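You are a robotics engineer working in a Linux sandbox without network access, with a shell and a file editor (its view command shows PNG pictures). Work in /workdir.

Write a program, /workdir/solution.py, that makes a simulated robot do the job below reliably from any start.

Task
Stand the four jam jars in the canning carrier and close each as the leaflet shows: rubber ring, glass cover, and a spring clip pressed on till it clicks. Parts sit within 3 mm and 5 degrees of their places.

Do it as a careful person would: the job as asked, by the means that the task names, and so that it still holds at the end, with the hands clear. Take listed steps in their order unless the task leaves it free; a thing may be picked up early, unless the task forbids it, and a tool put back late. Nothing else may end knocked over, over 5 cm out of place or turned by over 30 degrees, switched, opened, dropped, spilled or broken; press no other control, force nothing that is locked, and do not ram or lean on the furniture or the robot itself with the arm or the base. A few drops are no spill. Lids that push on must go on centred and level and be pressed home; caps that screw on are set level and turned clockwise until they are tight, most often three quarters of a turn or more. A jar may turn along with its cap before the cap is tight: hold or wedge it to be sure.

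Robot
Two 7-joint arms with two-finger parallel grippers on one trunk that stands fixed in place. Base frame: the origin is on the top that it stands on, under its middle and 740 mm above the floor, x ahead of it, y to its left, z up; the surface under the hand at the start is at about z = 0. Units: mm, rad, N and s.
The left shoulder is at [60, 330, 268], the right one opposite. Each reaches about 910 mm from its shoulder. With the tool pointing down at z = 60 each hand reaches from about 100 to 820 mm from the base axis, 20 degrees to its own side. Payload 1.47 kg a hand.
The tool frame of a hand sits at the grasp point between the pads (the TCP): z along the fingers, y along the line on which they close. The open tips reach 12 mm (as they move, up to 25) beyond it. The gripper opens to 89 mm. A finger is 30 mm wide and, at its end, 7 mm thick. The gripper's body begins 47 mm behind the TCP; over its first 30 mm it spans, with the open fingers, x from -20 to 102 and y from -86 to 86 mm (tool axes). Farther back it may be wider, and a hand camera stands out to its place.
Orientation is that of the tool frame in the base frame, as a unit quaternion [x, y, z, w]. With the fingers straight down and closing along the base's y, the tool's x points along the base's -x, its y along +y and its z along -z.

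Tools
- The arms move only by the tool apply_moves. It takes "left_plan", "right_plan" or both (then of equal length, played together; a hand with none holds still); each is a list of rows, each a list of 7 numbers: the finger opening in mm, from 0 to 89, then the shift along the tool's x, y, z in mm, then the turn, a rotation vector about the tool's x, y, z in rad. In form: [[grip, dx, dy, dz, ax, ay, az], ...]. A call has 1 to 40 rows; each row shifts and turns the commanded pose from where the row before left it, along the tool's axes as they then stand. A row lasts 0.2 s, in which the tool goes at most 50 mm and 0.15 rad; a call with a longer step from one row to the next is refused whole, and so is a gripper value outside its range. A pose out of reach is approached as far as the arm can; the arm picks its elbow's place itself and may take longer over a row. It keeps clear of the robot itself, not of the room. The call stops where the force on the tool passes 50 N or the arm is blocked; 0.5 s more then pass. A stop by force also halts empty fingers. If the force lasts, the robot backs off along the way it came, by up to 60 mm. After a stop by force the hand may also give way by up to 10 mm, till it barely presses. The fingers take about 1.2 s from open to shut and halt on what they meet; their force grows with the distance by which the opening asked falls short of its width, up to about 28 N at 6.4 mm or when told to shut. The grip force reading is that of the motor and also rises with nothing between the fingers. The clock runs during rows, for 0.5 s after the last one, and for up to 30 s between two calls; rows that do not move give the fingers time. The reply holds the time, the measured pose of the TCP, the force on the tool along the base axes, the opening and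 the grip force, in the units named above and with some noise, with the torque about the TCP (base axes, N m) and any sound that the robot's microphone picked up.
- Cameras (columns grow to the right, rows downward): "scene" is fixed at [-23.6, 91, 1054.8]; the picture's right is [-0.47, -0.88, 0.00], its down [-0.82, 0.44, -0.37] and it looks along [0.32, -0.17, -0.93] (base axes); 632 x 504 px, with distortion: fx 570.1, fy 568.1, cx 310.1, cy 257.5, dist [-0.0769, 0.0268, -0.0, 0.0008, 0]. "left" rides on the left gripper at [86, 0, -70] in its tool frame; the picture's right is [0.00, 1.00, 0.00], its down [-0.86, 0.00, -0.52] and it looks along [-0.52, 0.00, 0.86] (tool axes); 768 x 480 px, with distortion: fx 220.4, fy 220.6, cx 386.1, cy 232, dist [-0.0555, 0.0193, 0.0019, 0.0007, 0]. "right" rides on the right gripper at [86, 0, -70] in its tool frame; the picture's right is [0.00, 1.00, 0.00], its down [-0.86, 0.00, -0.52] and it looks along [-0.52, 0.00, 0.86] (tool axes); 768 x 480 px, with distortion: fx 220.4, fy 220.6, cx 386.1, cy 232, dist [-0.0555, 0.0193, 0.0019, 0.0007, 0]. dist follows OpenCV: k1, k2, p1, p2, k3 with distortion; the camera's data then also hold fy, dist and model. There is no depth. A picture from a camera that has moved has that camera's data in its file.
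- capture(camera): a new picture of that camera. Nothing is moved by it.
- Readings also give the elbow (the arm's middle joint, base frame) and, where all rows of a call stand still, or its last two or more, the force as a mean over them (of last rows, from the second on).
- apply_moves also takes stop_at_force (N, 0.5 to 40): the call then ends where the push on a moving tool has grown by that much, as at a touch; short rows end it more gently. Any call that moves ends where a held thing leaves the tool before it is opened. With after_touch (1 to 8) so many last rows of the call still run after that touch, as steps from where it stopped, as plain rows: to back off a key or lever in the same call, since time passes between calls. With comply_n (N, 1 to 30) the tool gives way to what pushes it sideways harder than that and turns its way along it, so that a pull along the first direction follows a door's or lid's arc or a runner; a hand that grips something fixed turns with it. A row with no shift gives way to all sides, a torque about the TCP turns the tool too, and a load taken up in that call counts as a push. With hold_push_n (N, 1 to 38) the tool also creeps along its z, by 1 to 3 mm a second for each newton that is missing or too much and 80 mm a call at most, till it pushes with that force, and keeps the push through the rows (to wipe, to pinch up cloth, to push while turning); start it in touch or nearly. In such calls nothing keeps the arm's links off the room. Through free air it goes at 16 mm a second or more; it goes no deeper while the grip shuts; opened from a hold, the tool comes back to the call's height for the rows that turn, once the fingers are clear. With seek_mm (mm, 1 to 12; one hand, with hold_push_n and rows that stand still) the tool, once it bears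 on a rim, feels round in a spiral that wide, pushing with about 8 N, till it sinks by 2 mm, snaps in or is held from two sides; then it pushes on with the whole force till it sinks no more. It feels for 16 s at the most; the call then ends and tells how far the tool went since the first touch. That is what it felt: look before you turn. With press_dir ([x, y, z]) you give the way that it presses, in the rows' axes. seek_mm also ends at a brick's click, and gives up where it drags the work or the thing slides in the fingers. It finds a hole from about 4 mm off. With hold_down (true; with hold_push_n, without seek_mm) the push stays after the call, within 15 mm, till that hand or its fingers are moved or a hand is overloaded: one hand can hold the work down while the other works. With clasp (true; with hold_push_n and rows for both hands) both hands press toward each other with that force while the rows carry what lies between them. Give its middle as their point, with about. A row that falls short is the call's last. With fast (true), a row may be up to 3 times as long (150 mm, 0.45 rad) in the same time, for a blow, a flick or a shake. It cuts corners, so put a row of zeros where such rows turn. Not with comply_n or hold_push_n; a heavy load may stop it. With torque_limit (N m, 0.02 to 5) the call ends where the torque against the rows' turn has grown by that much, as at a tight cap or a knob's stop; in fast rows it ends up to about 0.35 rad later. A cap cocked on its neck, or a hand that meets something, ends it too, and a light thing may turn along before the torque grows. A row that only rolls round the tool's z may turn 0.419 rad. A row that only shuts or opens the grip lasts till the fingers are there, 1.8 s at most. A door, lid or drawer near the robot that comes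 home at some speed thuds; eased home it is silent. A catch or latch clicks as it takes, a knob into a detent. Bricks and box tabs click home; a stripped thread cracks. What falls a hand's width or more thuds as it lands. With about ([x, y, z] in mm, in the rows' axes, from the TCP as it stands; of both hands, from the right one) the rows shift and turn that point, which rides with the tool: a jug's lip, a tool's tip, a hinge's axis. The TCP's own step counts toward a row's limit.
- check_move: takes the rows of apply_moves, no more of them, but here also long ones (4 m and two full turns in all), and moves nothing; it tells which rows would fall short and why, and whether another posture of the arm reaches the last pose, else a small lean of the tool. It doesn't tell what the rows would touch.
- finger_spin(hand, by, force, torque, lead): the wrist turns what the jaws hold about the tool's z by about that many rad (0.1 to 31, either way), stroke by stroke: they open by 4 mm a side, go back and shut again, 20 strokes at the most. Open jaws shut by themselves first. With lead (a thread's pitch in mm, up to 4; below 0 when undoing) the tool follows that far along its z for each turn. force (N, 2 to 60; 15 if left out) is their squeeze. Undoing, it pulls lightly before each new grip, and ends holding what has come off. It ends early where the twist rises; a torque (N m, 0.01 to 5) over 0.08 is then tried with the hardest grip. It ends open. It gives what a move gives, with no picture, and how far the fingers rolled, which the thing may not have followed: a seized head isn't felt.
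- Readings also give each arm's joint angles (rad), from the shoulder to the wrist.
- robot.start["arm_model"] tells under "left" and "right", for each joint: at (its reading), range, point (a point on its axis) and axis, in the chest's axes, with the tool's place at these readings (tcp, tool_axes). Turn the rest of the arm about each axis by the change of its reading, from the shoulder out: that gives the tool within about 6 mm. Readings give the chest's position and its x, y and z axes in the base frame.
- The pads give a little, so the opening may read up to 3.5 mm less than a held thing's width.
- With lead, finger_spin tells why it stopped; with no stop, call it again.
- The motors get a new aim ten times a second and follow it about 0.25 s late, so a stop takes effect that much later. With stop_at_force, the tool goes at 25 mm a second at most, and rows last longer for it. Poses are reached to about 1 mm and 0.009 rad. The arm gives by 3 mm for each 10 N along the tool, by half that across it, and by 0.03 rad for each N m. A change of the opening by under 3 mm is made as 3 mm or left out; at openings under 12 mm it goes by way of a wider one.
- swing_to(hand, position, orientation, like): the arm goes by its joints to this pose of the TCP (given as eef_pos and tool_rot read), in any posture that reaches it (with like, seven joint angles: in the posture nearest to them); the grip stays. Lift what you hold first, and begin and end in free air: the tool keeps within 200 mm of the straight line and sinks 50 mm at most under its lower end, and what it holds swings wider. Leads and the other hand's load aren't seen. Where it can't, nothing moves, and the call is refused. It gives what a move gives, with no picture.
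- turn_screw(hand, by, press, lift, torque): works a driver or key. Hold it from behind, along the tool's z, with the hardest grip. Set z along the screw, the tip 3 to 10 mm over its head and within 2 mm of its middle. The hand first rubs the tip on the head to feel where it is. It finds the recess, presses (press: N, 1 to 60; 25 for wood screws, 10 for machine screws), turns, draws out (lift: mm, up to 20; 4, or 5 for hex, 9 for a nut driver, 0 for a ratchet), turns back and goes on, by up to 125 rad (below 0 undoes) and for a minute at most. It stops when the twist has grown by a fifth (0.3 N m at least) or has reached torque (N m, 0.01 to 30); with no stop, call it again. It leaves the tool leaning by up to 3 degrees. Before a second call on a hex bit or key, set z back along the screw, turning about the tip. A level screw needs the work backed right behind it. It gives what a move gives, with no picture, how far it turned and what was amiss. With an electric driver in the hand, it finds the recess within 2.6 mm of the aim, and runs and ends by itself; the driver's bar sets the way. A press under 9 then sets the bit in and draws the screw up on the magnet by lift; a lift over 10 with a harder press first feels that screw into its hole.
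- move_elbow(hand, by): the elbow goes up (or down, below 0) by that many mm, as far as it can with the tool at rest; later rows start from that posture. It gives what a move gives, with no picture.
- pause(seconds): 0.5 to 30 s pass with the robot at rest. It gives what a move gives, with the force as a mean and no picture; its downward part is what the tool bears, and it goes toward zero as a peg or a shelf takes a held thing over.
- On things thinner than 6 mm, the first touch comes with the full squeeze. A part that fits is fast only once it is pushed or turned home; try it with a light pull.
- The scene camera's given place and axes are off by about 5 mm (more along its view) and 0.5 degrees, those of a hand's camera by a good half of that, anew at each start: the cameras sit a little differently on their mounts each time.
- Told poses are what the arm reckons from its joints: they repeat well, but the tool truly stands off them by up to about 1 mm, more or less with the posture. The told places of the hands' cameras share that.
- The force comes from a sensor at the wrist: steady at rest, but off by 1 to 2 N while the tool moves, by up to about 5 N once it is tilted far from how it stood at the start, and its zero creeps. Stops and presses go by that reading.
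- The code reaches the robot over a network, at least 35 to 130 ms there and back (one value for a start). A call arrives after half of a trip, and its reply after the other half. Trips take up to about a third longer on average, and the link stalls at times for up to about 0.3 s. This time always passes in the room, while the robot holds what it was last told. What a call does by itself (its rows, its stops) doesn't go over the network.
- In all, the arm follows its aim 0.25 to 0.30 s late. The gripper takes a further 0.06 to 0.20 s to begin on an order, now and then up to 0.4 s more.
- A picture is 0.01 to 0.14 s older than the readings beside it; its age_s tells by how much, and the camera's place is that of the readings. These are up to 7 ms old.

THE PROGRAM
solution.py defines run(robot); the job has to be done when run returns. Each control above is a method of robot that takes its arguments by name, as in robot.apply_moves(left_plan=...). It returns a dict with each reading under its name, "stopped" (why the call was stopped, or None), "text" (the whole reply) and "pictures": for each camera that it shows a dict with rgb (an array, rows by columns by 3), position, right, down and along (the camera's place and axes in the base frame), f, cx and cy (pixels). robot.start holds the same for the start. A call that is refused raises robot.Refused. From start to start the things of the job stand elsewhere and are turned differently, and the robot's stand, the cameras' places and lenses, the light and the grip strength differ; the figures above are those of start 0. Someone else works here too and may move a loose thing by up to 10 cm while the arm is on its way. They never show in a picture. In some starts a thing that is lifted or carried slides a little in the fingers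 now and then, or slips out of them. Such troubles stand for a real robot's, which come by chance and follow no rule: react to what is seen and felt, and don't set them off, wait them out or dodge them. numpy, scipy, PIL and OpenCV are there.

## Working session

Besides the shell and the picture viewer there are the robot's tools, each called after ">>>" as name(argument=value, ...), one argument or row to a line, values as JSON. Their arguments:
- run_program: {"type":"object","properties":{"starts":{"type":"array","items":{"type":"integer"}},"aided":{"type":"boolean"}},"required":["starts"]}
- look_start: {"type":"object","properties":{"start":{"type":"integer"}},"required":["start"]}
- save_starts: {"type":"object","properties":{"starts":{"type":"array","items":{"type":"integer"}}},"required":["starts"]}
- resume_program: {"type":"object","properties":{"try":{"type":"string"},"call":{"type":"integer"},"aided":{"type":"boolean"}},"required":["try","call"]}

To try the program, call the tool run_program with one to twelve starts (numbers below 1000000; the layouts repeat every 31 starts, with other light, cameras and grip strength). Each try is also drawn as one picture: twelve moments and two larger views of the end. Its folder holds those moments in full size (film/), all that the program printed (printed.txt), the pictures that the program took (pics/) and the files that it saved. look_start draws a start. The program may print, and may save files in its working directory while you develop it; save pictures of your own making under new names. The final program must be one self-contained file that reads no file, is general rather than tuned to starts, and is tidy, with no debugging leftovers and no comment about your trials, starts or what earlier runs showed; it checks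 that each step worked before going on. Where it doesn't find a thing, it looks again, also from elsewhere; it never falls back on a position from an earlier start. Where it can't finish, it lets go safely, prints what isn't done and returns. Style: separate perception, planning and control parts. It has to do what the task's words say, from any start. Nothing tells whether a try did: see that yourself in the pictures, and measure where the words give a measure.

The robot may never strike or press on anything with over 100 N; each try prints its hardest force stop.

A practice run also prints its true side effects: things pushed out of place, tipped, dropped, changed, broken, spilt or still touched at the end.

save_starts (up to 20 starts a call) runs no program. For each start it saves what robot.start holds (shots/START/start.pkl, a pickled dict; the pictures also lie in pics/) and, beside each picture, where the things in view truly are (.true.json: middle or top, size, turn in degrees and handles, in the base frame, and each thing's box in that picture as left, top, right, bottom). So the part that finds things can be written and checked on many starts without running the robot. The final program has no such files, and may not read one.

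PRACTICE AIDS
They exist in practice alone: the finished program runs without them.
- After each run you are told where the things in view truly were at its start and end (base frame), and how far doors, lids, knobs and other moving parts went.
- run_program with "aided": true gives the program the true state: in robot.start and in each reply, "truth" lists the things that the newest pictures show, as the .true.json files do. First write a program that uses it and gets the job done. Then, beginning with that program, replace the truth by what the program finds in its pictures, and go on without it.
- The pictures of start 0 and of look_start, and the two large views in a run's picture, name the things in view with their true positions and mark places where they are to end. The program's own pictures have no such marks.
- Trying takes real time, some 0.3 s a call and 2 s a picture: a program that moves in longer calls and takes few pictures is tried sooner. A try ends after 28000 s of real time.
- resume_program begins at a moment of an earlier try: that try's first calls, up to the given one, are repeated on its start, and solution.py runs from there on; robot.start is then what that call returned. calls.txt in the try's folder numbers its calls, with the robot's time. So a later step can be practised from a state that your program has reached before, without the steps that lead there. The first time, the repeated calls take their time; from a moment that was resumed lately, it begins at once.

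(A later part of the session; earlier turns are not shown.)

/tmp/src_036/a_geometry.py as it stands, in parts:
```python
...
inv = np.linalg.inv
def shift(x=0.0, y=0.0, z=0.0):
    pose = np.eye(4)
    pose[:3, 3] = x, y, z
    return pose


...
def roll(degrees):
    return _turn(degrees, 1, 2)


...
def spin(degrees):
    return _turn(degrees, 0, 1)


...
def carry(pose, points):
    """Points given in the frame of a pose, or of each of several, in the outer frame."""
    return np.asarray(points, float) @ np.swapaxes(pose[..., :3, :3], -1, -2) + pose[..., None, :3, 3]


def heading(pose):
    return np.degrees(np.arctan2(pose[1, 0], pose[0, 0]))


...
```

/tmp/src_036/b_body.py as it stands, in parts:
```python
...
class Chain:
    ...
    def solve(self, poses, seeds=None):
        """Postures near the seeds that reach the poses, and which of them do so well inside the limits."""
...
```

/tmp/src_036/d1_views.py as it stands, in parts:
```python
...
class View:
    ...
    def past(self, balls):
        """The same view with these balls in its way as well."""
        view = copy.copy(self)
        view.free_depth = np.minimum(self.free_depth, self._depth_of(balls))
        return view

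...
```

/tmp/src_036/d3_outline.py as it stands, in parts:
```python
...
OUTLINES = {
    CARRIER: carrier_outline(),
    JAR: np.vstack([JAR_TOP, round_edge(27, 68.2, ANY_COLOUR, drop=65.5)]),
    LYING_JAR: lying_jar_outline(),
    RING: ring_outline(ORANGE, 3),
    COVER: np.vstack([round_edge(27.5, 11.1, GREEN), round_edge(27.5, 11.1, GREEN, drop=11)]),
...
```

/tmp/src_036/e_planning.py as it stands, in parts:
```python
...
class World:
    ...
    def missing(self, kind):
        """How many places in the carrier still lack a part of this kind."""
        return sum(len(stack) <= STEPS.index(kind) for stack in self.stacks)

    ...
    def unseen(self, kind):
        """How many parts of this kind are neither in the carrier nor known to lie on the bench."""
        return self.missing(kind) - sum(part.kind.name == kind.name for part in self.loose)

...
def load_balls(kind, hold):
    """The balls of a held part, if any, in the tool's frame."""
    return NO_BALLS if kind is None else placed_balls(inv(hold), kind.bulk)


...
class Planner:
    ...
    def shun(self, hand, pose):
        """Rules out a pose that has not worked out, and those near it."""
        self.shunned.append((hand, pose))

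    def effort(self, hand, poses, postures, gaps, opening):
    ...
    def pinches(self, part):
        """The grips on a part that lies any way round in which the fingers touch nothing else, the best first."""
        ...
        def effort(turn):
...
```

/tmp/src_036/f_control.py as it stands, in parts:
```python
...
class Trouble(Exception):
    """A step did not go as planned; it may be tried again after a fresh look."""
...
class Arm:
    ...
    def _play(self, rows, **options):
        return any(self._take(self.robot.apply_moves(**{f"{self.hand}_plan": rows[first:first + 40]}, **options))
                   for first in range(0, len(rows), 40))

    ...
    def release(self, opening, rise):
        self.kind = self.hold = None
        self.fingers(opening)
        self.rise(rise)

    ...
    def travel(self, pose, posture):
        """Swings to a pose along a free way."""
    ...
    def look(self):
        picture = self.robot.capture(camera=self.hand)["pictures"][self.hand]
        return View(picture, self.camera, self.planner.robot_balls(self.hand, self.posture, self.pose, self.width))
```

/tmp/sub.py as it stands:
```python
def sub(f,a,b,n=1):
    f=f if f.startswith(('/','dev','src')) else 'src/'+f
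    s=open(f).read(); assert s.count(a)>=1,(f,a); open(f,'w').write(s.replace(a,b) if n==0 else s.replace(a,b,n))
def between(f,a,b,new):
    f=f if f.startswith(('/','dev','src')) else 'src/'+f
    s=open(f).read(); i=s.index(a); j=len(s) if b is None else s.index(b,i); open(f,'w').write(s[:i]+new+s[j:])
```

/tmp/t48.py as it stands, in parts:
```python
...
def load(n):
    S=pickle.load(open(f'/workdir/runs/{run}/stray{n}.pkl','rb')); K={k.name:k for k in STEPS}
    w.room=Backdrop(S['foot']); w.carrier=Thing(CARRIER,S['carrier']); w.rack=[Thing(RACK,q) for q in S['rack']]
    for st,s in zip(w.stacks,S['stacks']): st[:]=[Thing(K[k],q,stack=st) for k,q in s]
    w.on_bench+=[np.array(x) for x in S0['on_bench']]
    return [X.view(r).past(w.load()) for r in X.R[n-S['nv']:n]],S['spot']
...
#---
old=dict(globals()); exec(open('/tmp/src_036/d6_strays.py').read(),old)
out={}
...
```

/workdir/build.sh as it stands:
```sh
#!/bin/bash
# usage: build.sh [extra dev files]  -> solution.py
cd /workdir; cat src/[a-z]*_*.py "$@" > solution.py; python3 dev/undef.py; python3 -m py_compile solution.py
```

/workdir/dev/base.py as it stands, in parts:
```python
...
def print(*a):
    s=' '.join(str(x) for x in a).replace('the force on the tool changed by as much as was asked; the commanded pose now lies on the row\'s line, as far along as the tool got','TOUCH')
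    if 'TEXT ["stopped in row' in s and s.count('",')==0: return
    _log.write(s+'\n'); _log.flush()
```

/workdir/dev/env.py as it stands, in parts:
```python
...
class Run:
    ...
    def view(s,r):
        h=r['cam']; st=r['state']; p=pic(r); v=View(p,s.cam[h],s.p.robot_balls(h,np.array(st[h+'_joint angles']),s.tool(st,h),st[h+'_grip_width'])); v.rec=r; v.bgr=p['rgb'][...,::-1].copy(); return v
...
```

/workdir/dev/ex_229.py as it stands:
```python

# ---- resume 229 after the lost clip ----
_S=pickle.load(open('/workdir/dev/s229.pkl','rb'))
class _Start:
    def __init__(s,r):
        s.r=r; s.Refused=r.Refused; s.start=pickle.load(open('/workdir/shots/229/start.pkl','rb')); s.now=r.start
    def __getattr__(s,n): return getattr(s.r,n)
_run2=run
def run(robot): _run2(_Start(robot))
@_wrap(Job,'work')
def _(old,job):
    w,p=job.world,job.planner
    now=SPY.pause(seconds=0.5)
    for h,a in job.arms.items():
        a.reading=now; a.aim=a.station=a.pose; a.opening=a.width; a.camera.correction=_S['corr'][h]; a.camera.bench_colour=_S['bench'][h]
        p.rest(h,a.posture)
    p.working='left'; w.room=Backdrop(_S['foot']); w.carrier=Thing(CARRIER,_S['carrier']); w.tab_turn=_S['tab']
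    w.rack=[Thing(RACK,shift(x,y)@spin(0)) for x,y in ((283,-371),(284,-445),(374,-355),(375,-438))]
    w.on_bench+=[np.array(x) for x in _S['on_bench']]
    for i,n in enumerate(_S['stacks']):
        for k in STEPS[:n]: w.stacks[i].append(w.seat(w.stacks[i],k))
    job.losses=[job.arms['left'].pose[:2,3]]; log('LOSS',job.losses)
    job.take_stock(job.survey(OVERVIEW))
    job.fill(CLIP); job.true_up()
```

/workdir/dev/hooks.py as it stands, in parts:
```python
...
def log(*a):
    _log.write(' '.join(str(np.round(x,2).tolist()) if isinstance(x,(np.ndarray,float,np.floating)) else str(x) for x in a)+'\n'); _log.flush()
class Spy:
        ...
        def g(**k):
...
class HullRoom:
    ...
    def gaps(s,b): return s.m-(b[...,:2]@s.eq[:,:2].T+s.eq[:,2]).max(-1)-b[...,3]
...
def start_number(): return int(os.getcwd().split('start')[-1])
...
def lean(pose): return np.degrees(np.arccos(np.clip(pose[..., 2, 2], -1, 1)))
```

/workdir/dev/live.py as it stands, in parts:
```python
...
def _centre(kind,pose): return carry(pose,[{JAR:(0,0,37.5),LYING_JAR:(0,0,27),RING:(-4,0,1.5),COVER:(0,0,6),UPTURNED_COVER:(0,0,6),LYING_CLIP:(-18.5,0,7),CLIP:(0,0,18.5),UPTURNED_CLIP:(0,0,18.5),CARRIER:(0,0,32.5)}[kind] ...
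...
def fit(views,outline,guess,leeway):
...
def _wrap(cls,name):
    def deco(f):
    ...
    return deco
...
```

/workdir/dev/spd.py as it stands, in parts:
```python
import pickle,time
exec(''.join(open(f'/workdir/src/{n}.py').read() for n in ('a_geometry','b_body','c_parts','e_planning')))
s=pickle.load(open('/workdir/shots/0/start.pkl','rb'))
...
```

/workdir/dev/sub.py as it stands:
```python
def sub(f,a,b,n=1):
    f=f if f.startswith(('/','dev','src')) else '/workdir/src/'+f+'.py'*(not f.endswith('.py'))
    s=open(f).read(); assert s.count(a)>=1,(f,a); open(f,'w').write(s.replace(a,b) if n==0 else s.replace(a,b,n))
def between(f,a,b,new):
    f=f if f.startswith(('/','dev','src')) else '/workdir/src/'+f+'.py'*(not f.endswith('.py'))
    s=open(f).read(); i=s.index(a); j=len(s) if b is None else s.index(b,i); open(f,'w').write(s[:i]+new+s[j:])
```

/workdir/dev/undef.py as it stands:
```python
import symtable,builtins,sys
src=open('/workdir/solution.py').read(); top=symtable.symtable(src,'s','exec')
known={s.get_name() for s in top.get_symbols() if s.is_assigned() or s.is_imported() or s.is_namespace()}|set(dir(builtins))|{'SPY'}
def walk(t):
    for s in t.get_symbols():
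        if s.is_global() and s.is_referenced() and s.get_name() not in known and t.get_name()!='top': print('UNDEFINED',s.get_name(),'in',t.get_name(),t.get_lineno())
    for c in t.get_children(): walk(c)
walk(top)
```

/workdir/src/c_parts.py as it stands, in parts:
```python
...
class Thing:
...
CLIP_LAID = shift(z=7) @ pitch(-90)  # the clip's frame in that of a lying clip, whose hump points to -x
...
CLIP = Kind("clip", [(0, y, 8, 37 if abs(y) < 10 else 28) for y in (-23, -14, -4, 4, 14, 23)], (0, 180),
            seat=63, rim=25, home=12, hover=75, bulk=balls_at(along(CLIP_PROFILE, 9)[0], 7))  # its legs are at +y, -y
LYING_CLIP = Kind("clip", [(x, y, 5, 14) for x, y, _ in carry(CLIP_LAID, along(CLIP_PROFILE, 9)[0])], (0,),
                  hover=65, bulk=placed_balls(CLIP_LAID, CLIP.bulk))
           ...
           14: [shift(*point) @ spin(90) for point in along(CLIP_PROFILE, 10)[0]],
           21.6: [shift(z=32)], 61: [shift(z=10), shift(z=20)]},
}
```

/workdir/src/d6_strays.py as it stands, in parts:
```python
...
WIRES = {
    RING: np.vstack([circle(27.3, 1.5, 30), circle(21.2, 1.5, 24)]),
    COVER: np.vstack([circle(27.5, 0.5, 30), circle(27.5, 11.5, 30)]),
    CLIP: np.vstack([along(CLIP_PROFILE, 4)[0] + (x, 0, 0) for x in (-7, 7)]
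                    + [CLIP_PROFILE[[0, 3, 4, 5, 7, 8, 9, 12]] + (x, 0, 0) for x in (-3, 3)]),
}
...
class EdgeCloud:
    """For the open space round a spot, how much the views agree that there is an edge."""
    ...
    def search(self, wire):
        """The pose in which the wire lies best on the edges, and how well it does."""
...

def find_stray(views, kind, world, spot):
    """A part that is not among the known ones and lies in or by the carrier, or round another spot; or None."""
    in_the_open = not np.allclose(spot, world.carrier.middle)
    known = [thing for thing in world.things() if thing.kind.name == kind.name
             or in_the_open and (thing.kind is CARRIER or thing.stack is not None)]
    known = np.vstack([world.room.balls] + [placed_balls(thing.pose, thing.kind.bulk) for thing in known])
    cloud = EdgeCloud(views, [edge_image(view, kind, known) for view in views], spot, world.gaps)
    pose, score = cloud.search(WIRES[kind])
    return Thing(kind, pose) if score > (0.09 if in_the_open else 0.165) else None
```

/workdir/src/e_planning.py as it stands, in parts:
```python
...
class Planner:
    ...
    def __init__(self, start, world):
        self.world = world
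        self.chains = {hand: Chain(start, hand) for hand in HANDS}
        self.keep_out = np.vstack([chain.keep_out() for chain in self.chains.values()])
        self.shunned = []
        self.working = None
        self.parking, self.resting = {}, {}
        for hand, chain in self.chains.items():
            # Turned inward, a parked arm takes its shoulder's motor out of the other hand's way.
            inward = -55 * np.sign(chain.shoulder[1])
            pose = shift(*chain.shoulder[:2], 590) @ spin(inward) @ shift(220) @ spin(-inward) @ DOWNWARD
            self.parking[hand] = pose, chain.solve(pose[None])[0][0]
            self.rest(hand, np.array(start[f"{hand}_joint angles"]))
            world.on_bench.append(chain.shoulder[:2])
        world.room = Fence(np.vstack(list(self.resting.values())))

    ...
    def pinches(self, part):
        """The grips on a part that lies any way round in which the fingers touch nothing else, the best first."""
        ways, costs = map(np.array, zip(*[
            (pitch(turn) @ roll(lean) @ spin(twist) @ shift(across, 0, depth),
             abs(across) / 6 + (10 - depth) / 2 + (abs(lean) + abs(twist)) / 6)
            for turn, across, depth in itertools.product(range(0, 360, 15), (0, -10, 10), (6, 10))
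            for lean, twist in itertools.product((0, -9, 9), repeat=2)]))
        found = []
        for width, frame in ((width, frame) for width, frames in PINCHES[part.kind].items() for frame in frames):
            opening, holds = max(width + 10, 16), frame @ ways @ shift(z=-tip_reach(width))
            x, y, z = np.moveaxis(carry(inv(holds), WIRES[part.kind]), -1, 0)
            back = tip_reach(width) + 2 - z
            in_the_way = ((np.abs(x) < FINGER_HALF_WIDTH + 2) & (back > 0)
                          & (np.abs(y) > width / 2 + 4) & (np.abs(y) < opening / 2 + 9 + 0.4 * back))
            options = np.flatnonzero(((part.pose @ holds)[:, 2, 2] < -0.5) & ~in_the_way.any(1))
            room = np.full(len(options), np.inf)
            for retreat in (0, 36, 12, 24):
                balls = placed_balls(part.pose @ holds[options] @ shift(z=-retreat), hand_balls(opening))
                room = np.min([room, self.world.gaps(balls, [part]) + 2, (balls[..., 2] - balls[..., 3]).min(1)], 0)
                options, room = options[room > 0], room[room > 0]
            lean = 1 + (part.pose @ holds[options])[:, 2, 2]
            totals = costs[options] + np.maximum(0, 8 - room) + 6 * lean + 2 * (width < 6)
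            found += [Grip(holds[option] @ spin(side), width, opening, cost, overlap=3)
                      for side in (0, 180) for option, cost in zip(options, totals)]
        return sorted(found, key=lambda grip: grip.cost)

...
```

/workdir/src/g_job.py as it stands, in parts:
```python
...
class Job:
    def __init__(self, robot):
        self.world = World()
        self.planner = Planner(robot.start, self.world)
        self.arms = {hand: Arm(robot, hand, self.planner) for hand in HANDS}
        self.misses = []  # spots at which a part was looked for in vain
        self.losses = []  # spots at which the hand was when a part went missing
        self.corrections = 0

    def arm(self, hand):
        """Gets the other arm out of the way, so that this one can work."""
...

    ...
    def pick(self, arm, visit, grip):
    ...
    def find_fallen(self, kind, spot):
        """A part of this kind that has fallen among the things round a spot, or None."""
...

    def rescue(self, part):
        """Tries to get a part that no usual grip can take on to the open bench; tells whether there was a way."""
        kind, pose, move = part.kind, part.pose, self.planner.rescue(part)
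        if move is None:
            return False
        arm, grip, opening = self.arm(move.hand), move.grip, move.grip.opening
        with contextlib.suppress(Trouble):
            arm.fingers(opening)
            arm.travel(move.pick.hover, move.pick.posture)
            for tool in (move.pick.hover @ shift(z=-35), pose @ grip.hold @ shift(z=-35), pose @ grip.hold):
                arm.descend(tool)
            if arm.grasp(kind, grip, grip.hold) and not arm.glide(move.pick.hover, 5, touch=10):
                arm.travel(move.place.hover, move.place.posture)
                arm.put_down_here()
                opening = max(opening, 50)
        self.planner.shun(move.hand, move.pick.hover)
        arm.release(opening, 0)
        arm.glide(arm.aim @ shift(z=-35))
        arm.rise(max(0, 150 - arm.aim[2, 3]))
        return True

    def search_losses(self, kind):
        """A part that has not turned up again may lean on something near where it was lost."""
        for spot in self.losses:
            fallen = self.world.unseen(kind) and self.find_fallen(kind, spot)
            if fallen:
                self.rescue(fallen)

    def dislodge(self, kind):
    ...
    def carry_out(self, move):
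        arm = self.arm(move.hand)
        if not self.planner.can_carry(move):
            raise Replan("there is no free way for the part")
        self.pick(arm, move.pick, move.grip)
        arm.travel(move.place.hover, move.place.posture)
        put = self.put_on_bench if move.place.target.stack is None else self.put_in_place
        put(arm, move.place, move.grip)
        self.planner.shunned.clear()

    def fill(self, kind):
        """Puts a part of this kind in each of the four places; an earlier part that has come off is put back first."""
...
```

View /workdir/view/a.png

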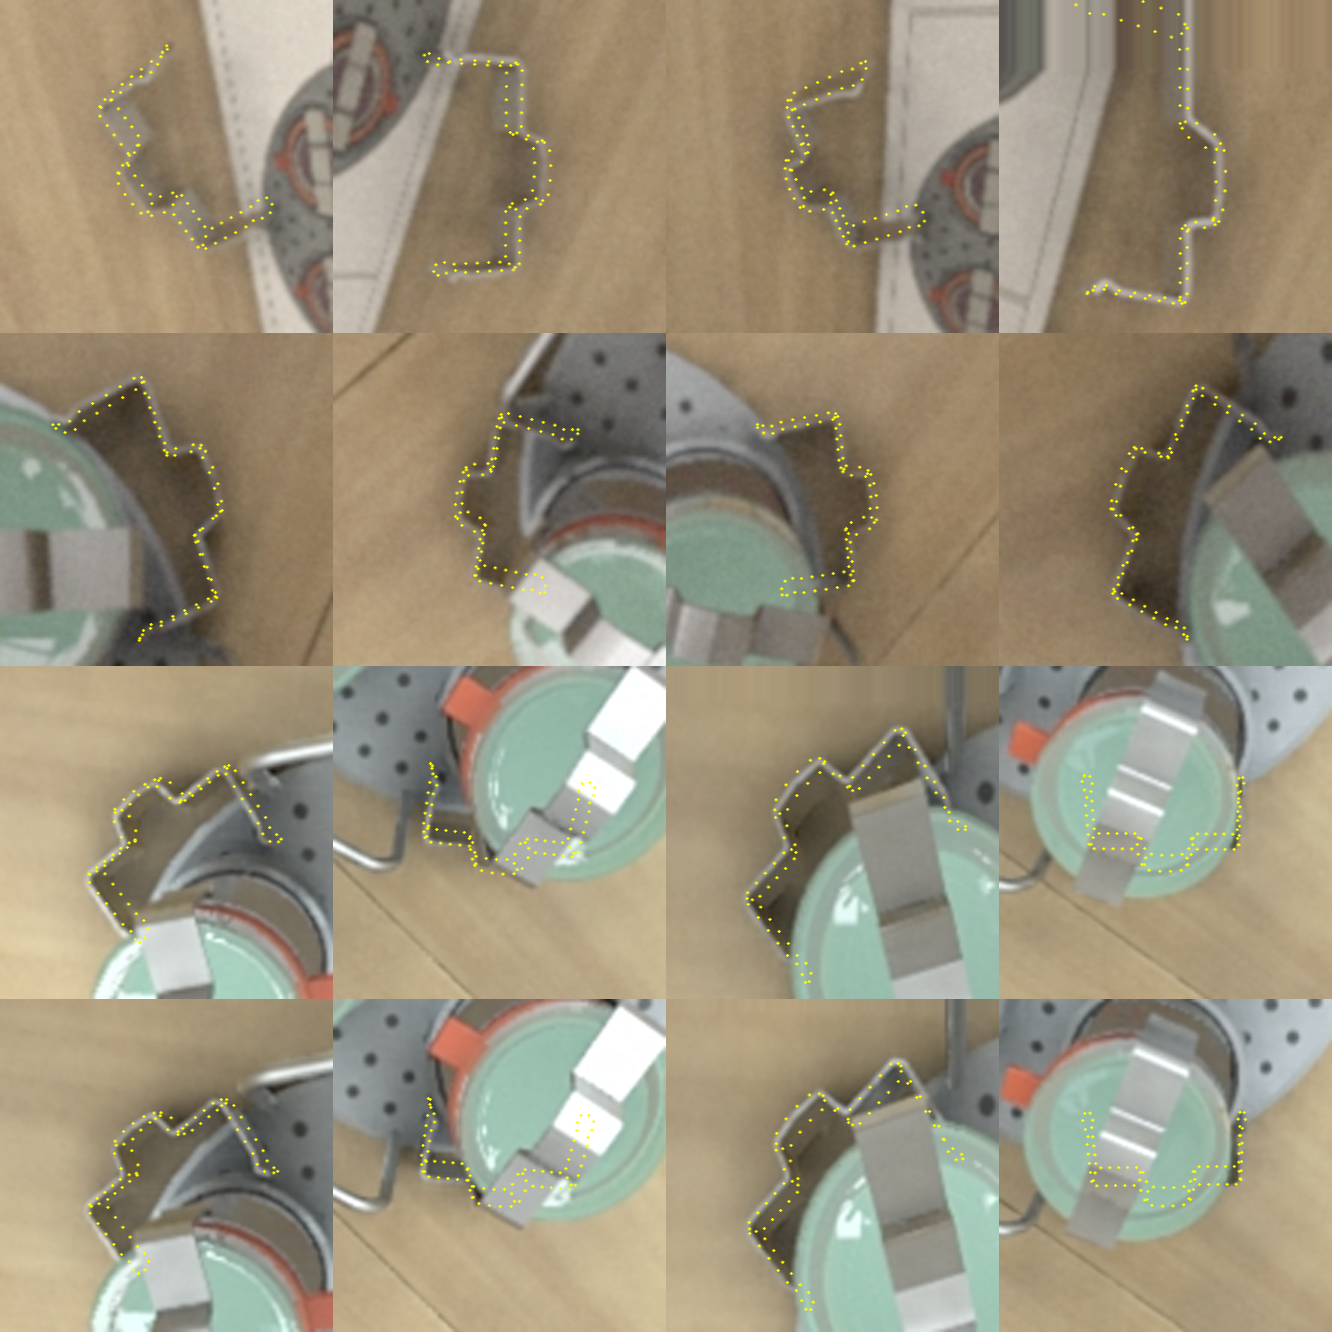

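```bash
cd /workdir; python3 - <<'EOF'
exec(open('/workdir/dev/sub.py').read())
sub('d6_strays','''def find_stray(views, kind, world, spot):''','''def measure_by_upper_edge(views, clip):
    """The pose and fit of a clip that lies more or less on its side, where little but its upper edge shows."""
    pose = shift(z=-3) @ clip @ spin(180 * (clip[2, 0] < 0)) @ inv(CLIP_LAID)
    for leeway in ((8, 8, 10, 0, 0, 8), (3, 3, 3, 18, 18, 5), (3, 3, 3, 18, 18, 5)):
        pose, score = fit(views, OUTLINES[LYING_CLIP], pose, leeway)
    return pose @ CLIP_LAID, score


def find_stray(views, kind, world, spot):''')
sub('d6_strays','''    pose, score = cloud.search(WIRES[kind])
''','''    pose, score = cloud.search(WIRES[kind])
    if kind is CLIP and abs(pose[2, 0]) > 0.7:
        lying, edge_score = measure_by_upper_edge([view.past(known) for view in views], pose)
        if edge_score > 0.17:
            return Thing(kind, lying)
''')
EOF
cat > /tmp/t50.py <<'EOF'
exec(open('/tmp/t48.py').read().split('#---')[0])
_m=measure_by_upper_edge
def measure_by_upper_edge(v,c):
    r=_m(v,c); print('   edge',round(r[1],3),carry(r[0],[(0,0,18.5)]).round(1)); return r
_s=EdgeCloud.search
def srch(c,wire):
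    r=_s(c,wire); print('   cloud',round(float(r[1]),3),carry(r[0],[(0,0,18.5)]).round(1),'side',round(r[0][2,0],2)); return r
EdgeCloud.search=srch
for n in (23,110,283,149,212,303):
    V,spot=load(n); f=find_stray(V,CLIP,w,spot); print(n,f is not None,flush=True)
    if f:
        G=p.pinches(f); import collections; print('   ',{wd:round(min(g.cost for g in G if g.width==wd),1) for wd in {g.width for g in G}})
        m=p.rescue(f); print('   ',m and (m.hand,m.grip.width,round(180-lean(m.pick.hover)),(f.pose@m.grip.hold)[:3,3],m.cost))
EOF
timeout 570 python3 /tmp/t50.py
```

```text
   cloud 0.104 [[ 240.9 -193.6  114.4]] side -0.72
   edge 0.028 [[ 245.  -191.8  110.9]]
23 False
   cloud 0.093 [[ 197.7 -174.6   52.8]] side 0.64
110 False
   cloud 0.008 [[ 594.4 -431.   101.4]] side -0.48
283 False
   cloud 0.253 [[ 565.2 -307.6   17. ]] side 0.97
   edge 0.235 [[ 566.  -307.    14.2]]
149 True
    {3: np.float64(4.0), 61: np.float64(5.2)}
    ('right', 3, 7, array([ 562.23, -277.6 ,   37.26]), np.float64(4.04020418837051))
   cloud 0.237 [[325.7 -76.7  15. ]] side 0.99
   edge 0.24 [[326.8 -75.1   8.7]]
212 True
    {21.6: np.float64(11.6)}
    None
   cloud 0.147 [[322.2 -76.6  14.7]] side 0.98
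   edge 0.248 [[322.8 -75.9   7.8]]
303 True
    {}
    None
```

```bash
cd /workdir; python3 - <<'EOF'
exec(open('/workdir/dev/sub.py').read())
sub('c_parts','''           21.6: [shift(z=32)], 61:''','''           10.5: [shift(z=31.7) @ roll(90)], 21.6: [shift(z=32), shift(z=35.5)], 61:''')
sub('e_planning','''(0, -10, 10), (6, 10))''','''(0, -10, 10), (2, 6, 10))''')
EOF
grep -n '.\{121,\}' src/*.py; sed -i 's/for n in (23,110,283,149,212,303)/for n in (149,192,212,303)/; s/m=p.rescue(f);/t=time.time(); m=p.rescue(f); print(time.time()-t);/' /tmp/t50.py; timeout 570 python3 /tmp/t50.py
```

```text
   cloud 0.253 [[ 565.2 -307.6   17. ]] side 0.97
   edge 0.235 [[ 566.  -307.    14.2]]
149 True
    {10.5: np.float64(9.7), 3: np.float64(4.0), 61: np.float64(5.2), 21.6: np.float64(10.3)}
3.431993246078491
    ('right', 3, 7, array([ 562.23, -277.6 ,   37.26]), np.float64(4.04020418837051))
   cloud 0.169 [[326.1 -77.4  14.9]] side 0.98
   edge 0.242 [[327.2 -76.6   9.4]]
192 True
    {21.6: np.float64(8.4)}
4.430994987487793
    ('left', 21.6, 4, array([346.13, -58.  ,  33.03]), np.float64(8.395017995363204))
   cloud 0.237 [[325.7 -76.7  15. ]] side 0.99
   edge 0.24 [[326.8 -75.1   8.7]]
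212 True
    {10.5: np.float64(15.4), 21.6: np.float64(9.3)}
3.2255144119262695
    ('left', 21.6, 10, array([349.35, -54.21,  31.29]), np.float64(9.332770997602559))
   cloud 0.147 [[322.2 -76.6  14.7]] side 0.98
   edge 0.248 [[322.8 -75.9   7.8]]
303 True
    {10.5: np.float64(16.4), 21.6: np.float64(11.7)}
2.9868509769439697
    ('left', 21.6, 6, array([343.23, -55.67,  28.88]), np.float64(11.673237892028189))
```

```bash
cd /workdir; python3 - <<'EOF'
exec(open('/workdir/dev/sub.py').read())
sub('e_planning','''        self.shunned = []
''','''        self.shunned = []
        self.pinched = []  # the widths of the makeshift grips that have been tried
''')
sub('e_planning','''            totals = costs[options] + np.maximum(0, 8 - room) + 6 * lean + 2 * (width < 6)
''','''            totals = (costs[options] + np.maximum(0, 8 - room) + 6 * lean
                      + 2 * (width < 6) + 2 * self.pinched.count(width))
''')
sub('g_job','''        self.planner.shun(move.hand, move.pick.hover)
        arm.release(opening, 0)
''','''        self.planner.shun(move.hand, move.pick.hover)
        self.planner.pinched.append(grip.width)
        self.losses.append(arm.pose[:2, 3])
        arm.release(opening, 0)
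''')
sub('g_job','''        for spot in self.losses:
            fallen = self.world.unseen(kind) and self.find_fallen(kind, spot)
            if fallen:
                self.rescue(fallen)
''','''        for spot in self.losses[:-5:-1] if self.world.unseen(kind) else ():
            fallen = self.find_fallen(kind, spot)
            if fallen and self.rescue(fallen):
                return
''')
sub('g_job','''            put(arm, move.place, move.grip)''' if 0 else '''        put(arm, move.place, move.grip)
        self.planner.shunned.clear()
''','''        put(arm, move.place, move.grip)
        self.planner.shunned.clear()
        self.planner.pinched.clear()
''')
sub('g_job','''# spots at which the hand was when a part went missing''','''# spots at which a part may have left the hand, since all were last accounted for''')
EOF
grep -n '.\{121,\}' src/*.py; sed -n 1,3p runs/038_start229/calls.txt; wc -l runs/038_start229/calls.txt; grep -n " 177[0-9].[0-9] s\| 178[0-9].[0-9] s" runs/038_start229/calls.txt
cat >> dev/live.py <<'EOF'
_upper=measure_by_upper_edge
def measure_by_upper_edge(views,clip):
    r=_upper(views,clip); log('   upper edge',r[1],_centre(CLIP,r[0])); return r
EOF
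sed -i "s/p.working='left'/p.working='right'/; s/for i,n in enumerate(_S\['stacks'\])/for i,n in enumerate([4,4,4,3])/; s/job.arms\['left'\].pose/job.arms['right'].pose/" dev/ex_229.py; ./build.sh dev/hooks.py dev/live.py dev/ex_229.py
```

```text
1 4.6 s swing_to
2 5.6 s apply_moves
3 6.6 s apply_moves
1887 runs/038_start229/calls.txt
1220:1220 1774.4 s apply_moves
1221:1221 1776.9 s swing_to
1222:1222 1778.3 s apply_moves
1223:1223 1779.2 s apply_moves
1224:1224 1780.2 s apply_moves
1225:1225 1781.0 s apply_moves
1226:1226 1782.4 s apply_moves
1227:1227 1787.9 s swing_to
1228:1228 1788.9 s apply_moves
1229:1229 1789.0 s capture
```

>>> resume_program(
  try="038_start229",
  call=1226,
  aided=true,
)

```text
start 229: the program ran to its end; ended at 1941 s after 125 calls; force stops 0; side effects: none; picture: runs/039_start229/film.png
truly, at the start (base frame, mm): canning carrier middle [267.0, -157.0, 33.0], turned 18.0 degrees; fresh jam jar middle [380.0, 165.0, 38.0], turned -14.0 degrees; rubber sealing ring middle [279.0, -371.0, 17.0], turned -89.0 degrees; glass cover middle [70.0, 159.0, 6.0], turned -93.0 degrees; fresh jam jar middle [455.0, 20.0, 38.0], turned -174.0 degrees; rubber sealing ring middle [280.0, -445.0, 17.0], turned -90.0 degrees; glass cover middle [270.0, 50.0, 6.0], turned -27.0 degrees; fresh jam jar middle [399.0, 347.0, 38.0], turned -64.0 degrees; rubber sealing ring middle [370.0, -355.0, 17.0], turned -90.0 degrees; glass cover middle [485.0, 209.0, 6.0], turned -6.0 degrees; fresh jam jar middle [161.0, 28.0, 38.0], turned 138.0 degrees; rubber sealing ring middle [371.0, -438.0, 17.0], turned -92.0 degrees; glass cover middle [373.0, 12.0, 6.0], turned 89.0 degrees; spring clip middle [114.0, -455.0, 7.0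], turned 99.0 degrees; spring clip middle [355.0, -555.0, 7.0], turned 42.0 degrees; spring clip middle [518.0, -199.0, 7.0], turned -66.0 degrees
truly, at the end (base frame, mm): canning carrier middle [267.0, -157.0, 33.0], turned 18.0 degrees; fresh jam jar middle [239.0, -211.0, 43.0], turned -25.0 degrees; rubber sealing ring middle [296.0, -108.0, 75.0], turned 18.0 degrees; glass cover middle [239.0, -210.0, 82.0], turned -75.0 degrees; fresh jam jar middle [212.0, -131.0, 43.0], turned 116.0 degrees; rubber sealing ring middle [214.0, -136.0, 75.0], turned 18.0 degrees; glass cover middle [211.0, -131.0, 82.0], turned -23.0 degrees; fresh jam jar middle [295.0, -103.0, 43.0], turned -101.0 degrees; rubber sealing ring middle [323.0, -190.0, 75.0], turned 18.0 degrees; glass cover middle [321.0, -185.0, 82.0], turned 13.0 degrees; fresh jam jar middle [322.0, -185.0, 43.0], turned 52.0 degrees; rubber sealing ring middle [241.0, -216.0, 75.0], turned 17.0 degrees; glass cover middle [294.0, -103.0, 82.0], turned 107.0 degrees; spring clip middle [322.0, -185.0, 82.0], turned 18.0 degrees; spring clip middle [295.0, -103.0, 82.0], turned -162.0 degrees; spring clip middle [212.0, -131.0, 82.0], turned -162.0 degrees
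```

```bash
cd /workdir; ls runs | tail -3; grep -n "LOSS\|STRAY\|cloud\|upper\|RESCUE\|GRASP\|STOCK\|MOVE\|TROUBLE\|EXAM\|Trace\|Error\|PRESS\|END" runs/039_start229/log.txt | cut -c1-220; cat runs/039_start229/printed.txt
```

```text
036_start229
038_start229
039_start229
2:LOSS [array([279.9,  59.7])]
43:STOCK True [('clip', 285, 86, 0, 15)] carrier [267.17, -156.21] 18.26 leaflet [586.77, -211.05]
44:MOVE left clip [302.0, 91.0, 0.0] -> spot [460.0, 135.0, 0.0] tilt 55 w 61 cost 4.03 cpu 3.93
59:GRASP True 61.5
89:MOVE left clip [459.0, 137.0, 0.0] -> seat [240.0, -210.0, 63.0] tilt 0 w 21.6 cost 0.03 cpu 0.03
104:GRASP True 21.1
177:PRESS True max 11.3
209:END cpu 18.05
```

View /workdir/runs/039_start229/film.png

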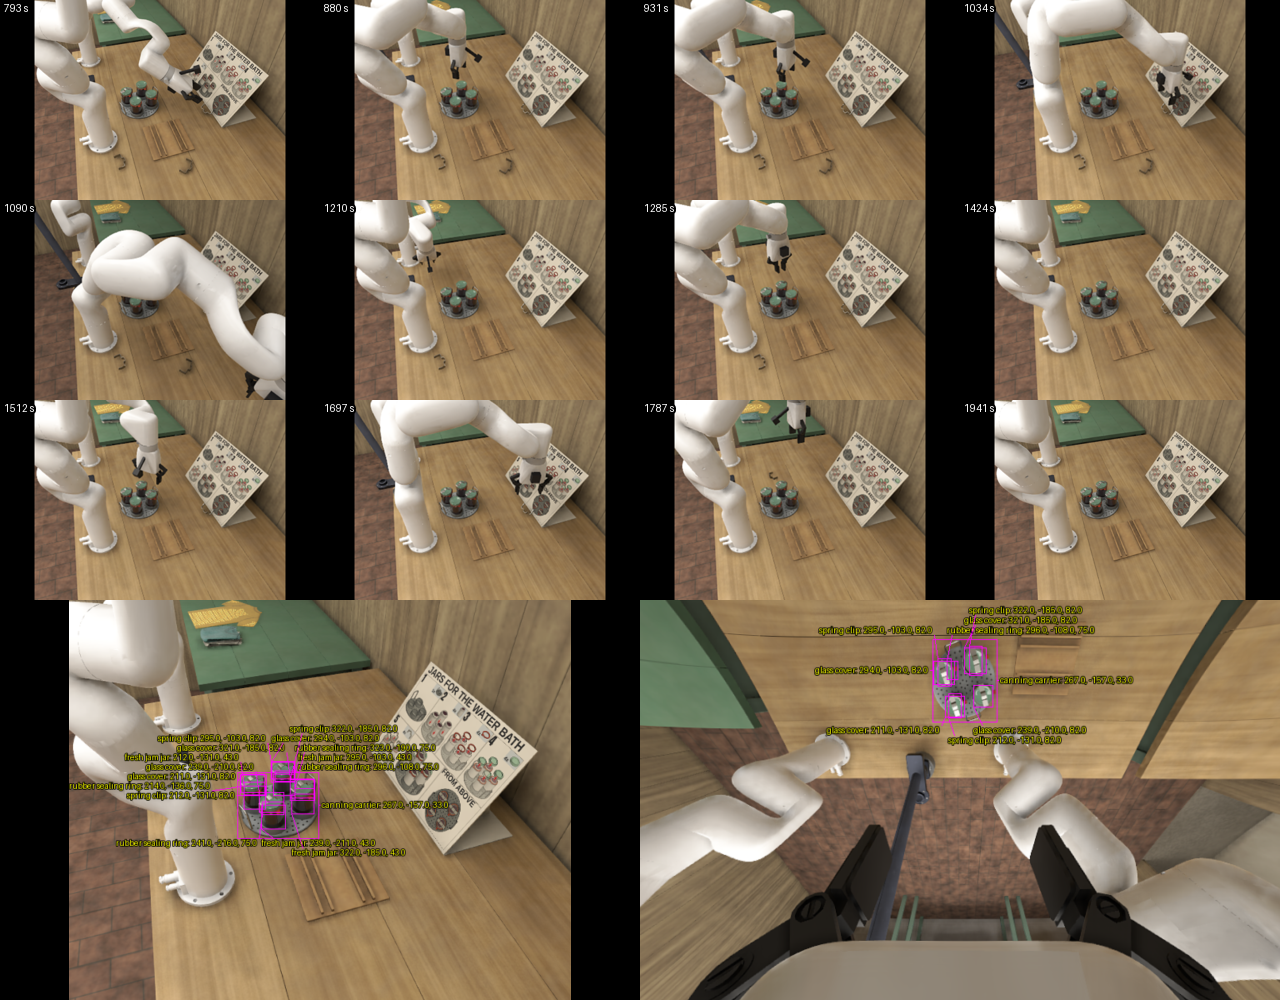

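```bash
cd /workdir; cat > dev/drops2.py <<'EOF'

# ---- deliberate drops by the carrier's rim, on the leaflet and on the rack (stress test) ----
_PLAN=eval(open('/workdir/dev/drop_plan2.txt').read()).get(start_number(),{})
_DICE=np.random.default_rng(start_number()); _DROPPED={}
def _truth_of(name): return [(t['name'][-6:],np.round(t['centre']).astype(int).tolist(),round(t['yaw']),t['tilt']) for t in SPY.truth or [] if name in t['name']]
def _go(job,arm,spots,z):
    part=arm.aim@inv(arm.hold); level=shift(*-part[:3,3])@arm.aim
    poses=np.array([shift(*s,z)@spin(t)@level for s in spots for t in range(0,360,45)])
    post,good=arm.chain.solve(poses); gaps=job.planner.gaps(arm.hand,post,arm.width,load_balls(arm.kind,arm.hold))
    ok=np.flatnonzero(good&(gaps>8)&np.isfinite(job.planner.effort(arm.hand,poses,post,gaps,arm.width)))
    for i in ok[:6]:
        try: arm.travel(poses[i],post[i]); return True
        except Replan: pass
    return False
@_wrap(Job,'put_in_place')
def _(old,job,arm,visit,grip):
    kind=arm.kind; key=(kind.name,4-job.world.missing(kind)); where=_PLAN.get(key); w=job.world
    if where and key not in _DROPPED:
        _DROPPED[key]=1; c=w.carrier.middle; done=False
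        if where=='leaf': done=_go(job,arm,[(w.room.foot@shift(x,y))[:2,3] for x in (5,-10) for y in _DICE.permutation(np.arange(-180,181,40))],75)
        if where=='rack': done=_go(job,arm,[np.mean([t.middle for t in w.rack],0)+_DICE.normal(0,25,2) for _ in range(4)],55)
        if not done:
            where='rim'; at=(arm.aim@inv(arm.hold))[:2,3]; a0=np.arctan2(*(at-c)[::-1])
            done=_go(job,arm,[c+_DICE.uniform(92,112)*np.array([np.cos(a),np.sin(a)]) for a in a0+_DICE.uniform(-1.2,1.2,6)],108)
        log('DROP',where,done,kind.name,(arm.aim@inv(arm.hold))[:3,3],'carrier',c,heading(w.carrier.pose))
        arm.kind=arm.hold=None
        d=inv(arm.aim)[:3,:3]@np.r_[_DICE.normal(0,2,2),0]
        arm._play([[grip.opening+6,*d,0,0,0]]*2+[[grip.opening+6,*-d,0,0,0]]*2); arm.opening=grip.opening+6
        arm.look(); log('LANDED',_truth_of({'ring':'seal'}.get(kind.name,kind.name)))
        raise Trouble(f'a {kind.name} slipped out (dropped)')
    return old(job,arm,visit,grip)
EOF
cat > dev/drop_plan2.txt <<'EOF'
{300:{('clip',0):'rim',('clip',1):'leaf',('clip',2):'rim',('clip',3):'rack'},
 301:{('cover',2):'leaf',('clip',1):'rim',('clip',2):'rack',('clip',3):'rim'},
 302:{('ring',3):'leaf',('clip',0):'rack',('clip',2):'rim',('clip',3):'leaf'},
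 303:{('cover',3):'rack',('clip',0):'leaf',('clip',1):'rim',('clip',3):'rim'},
 304:{('ring',2):'rim',('cover',1):'rim',('clip',2):'leaf',('clip',3):'rim'},
 305:{('ring',3):'rack',('clip',0):'rim',('clip',1):'rack',('clip',2):'leaf'},
 306:{('cover',3):'leaf',('clip',1):'rim',('clip',2):'rim'},
 307:{('cover',2):'rack',('clip',0):'rim',('clip',3):'rack'}}
EOF
./build.sh dev/hooks.py dev/live.py dev/drops2.py
```

```text
(no output)
```

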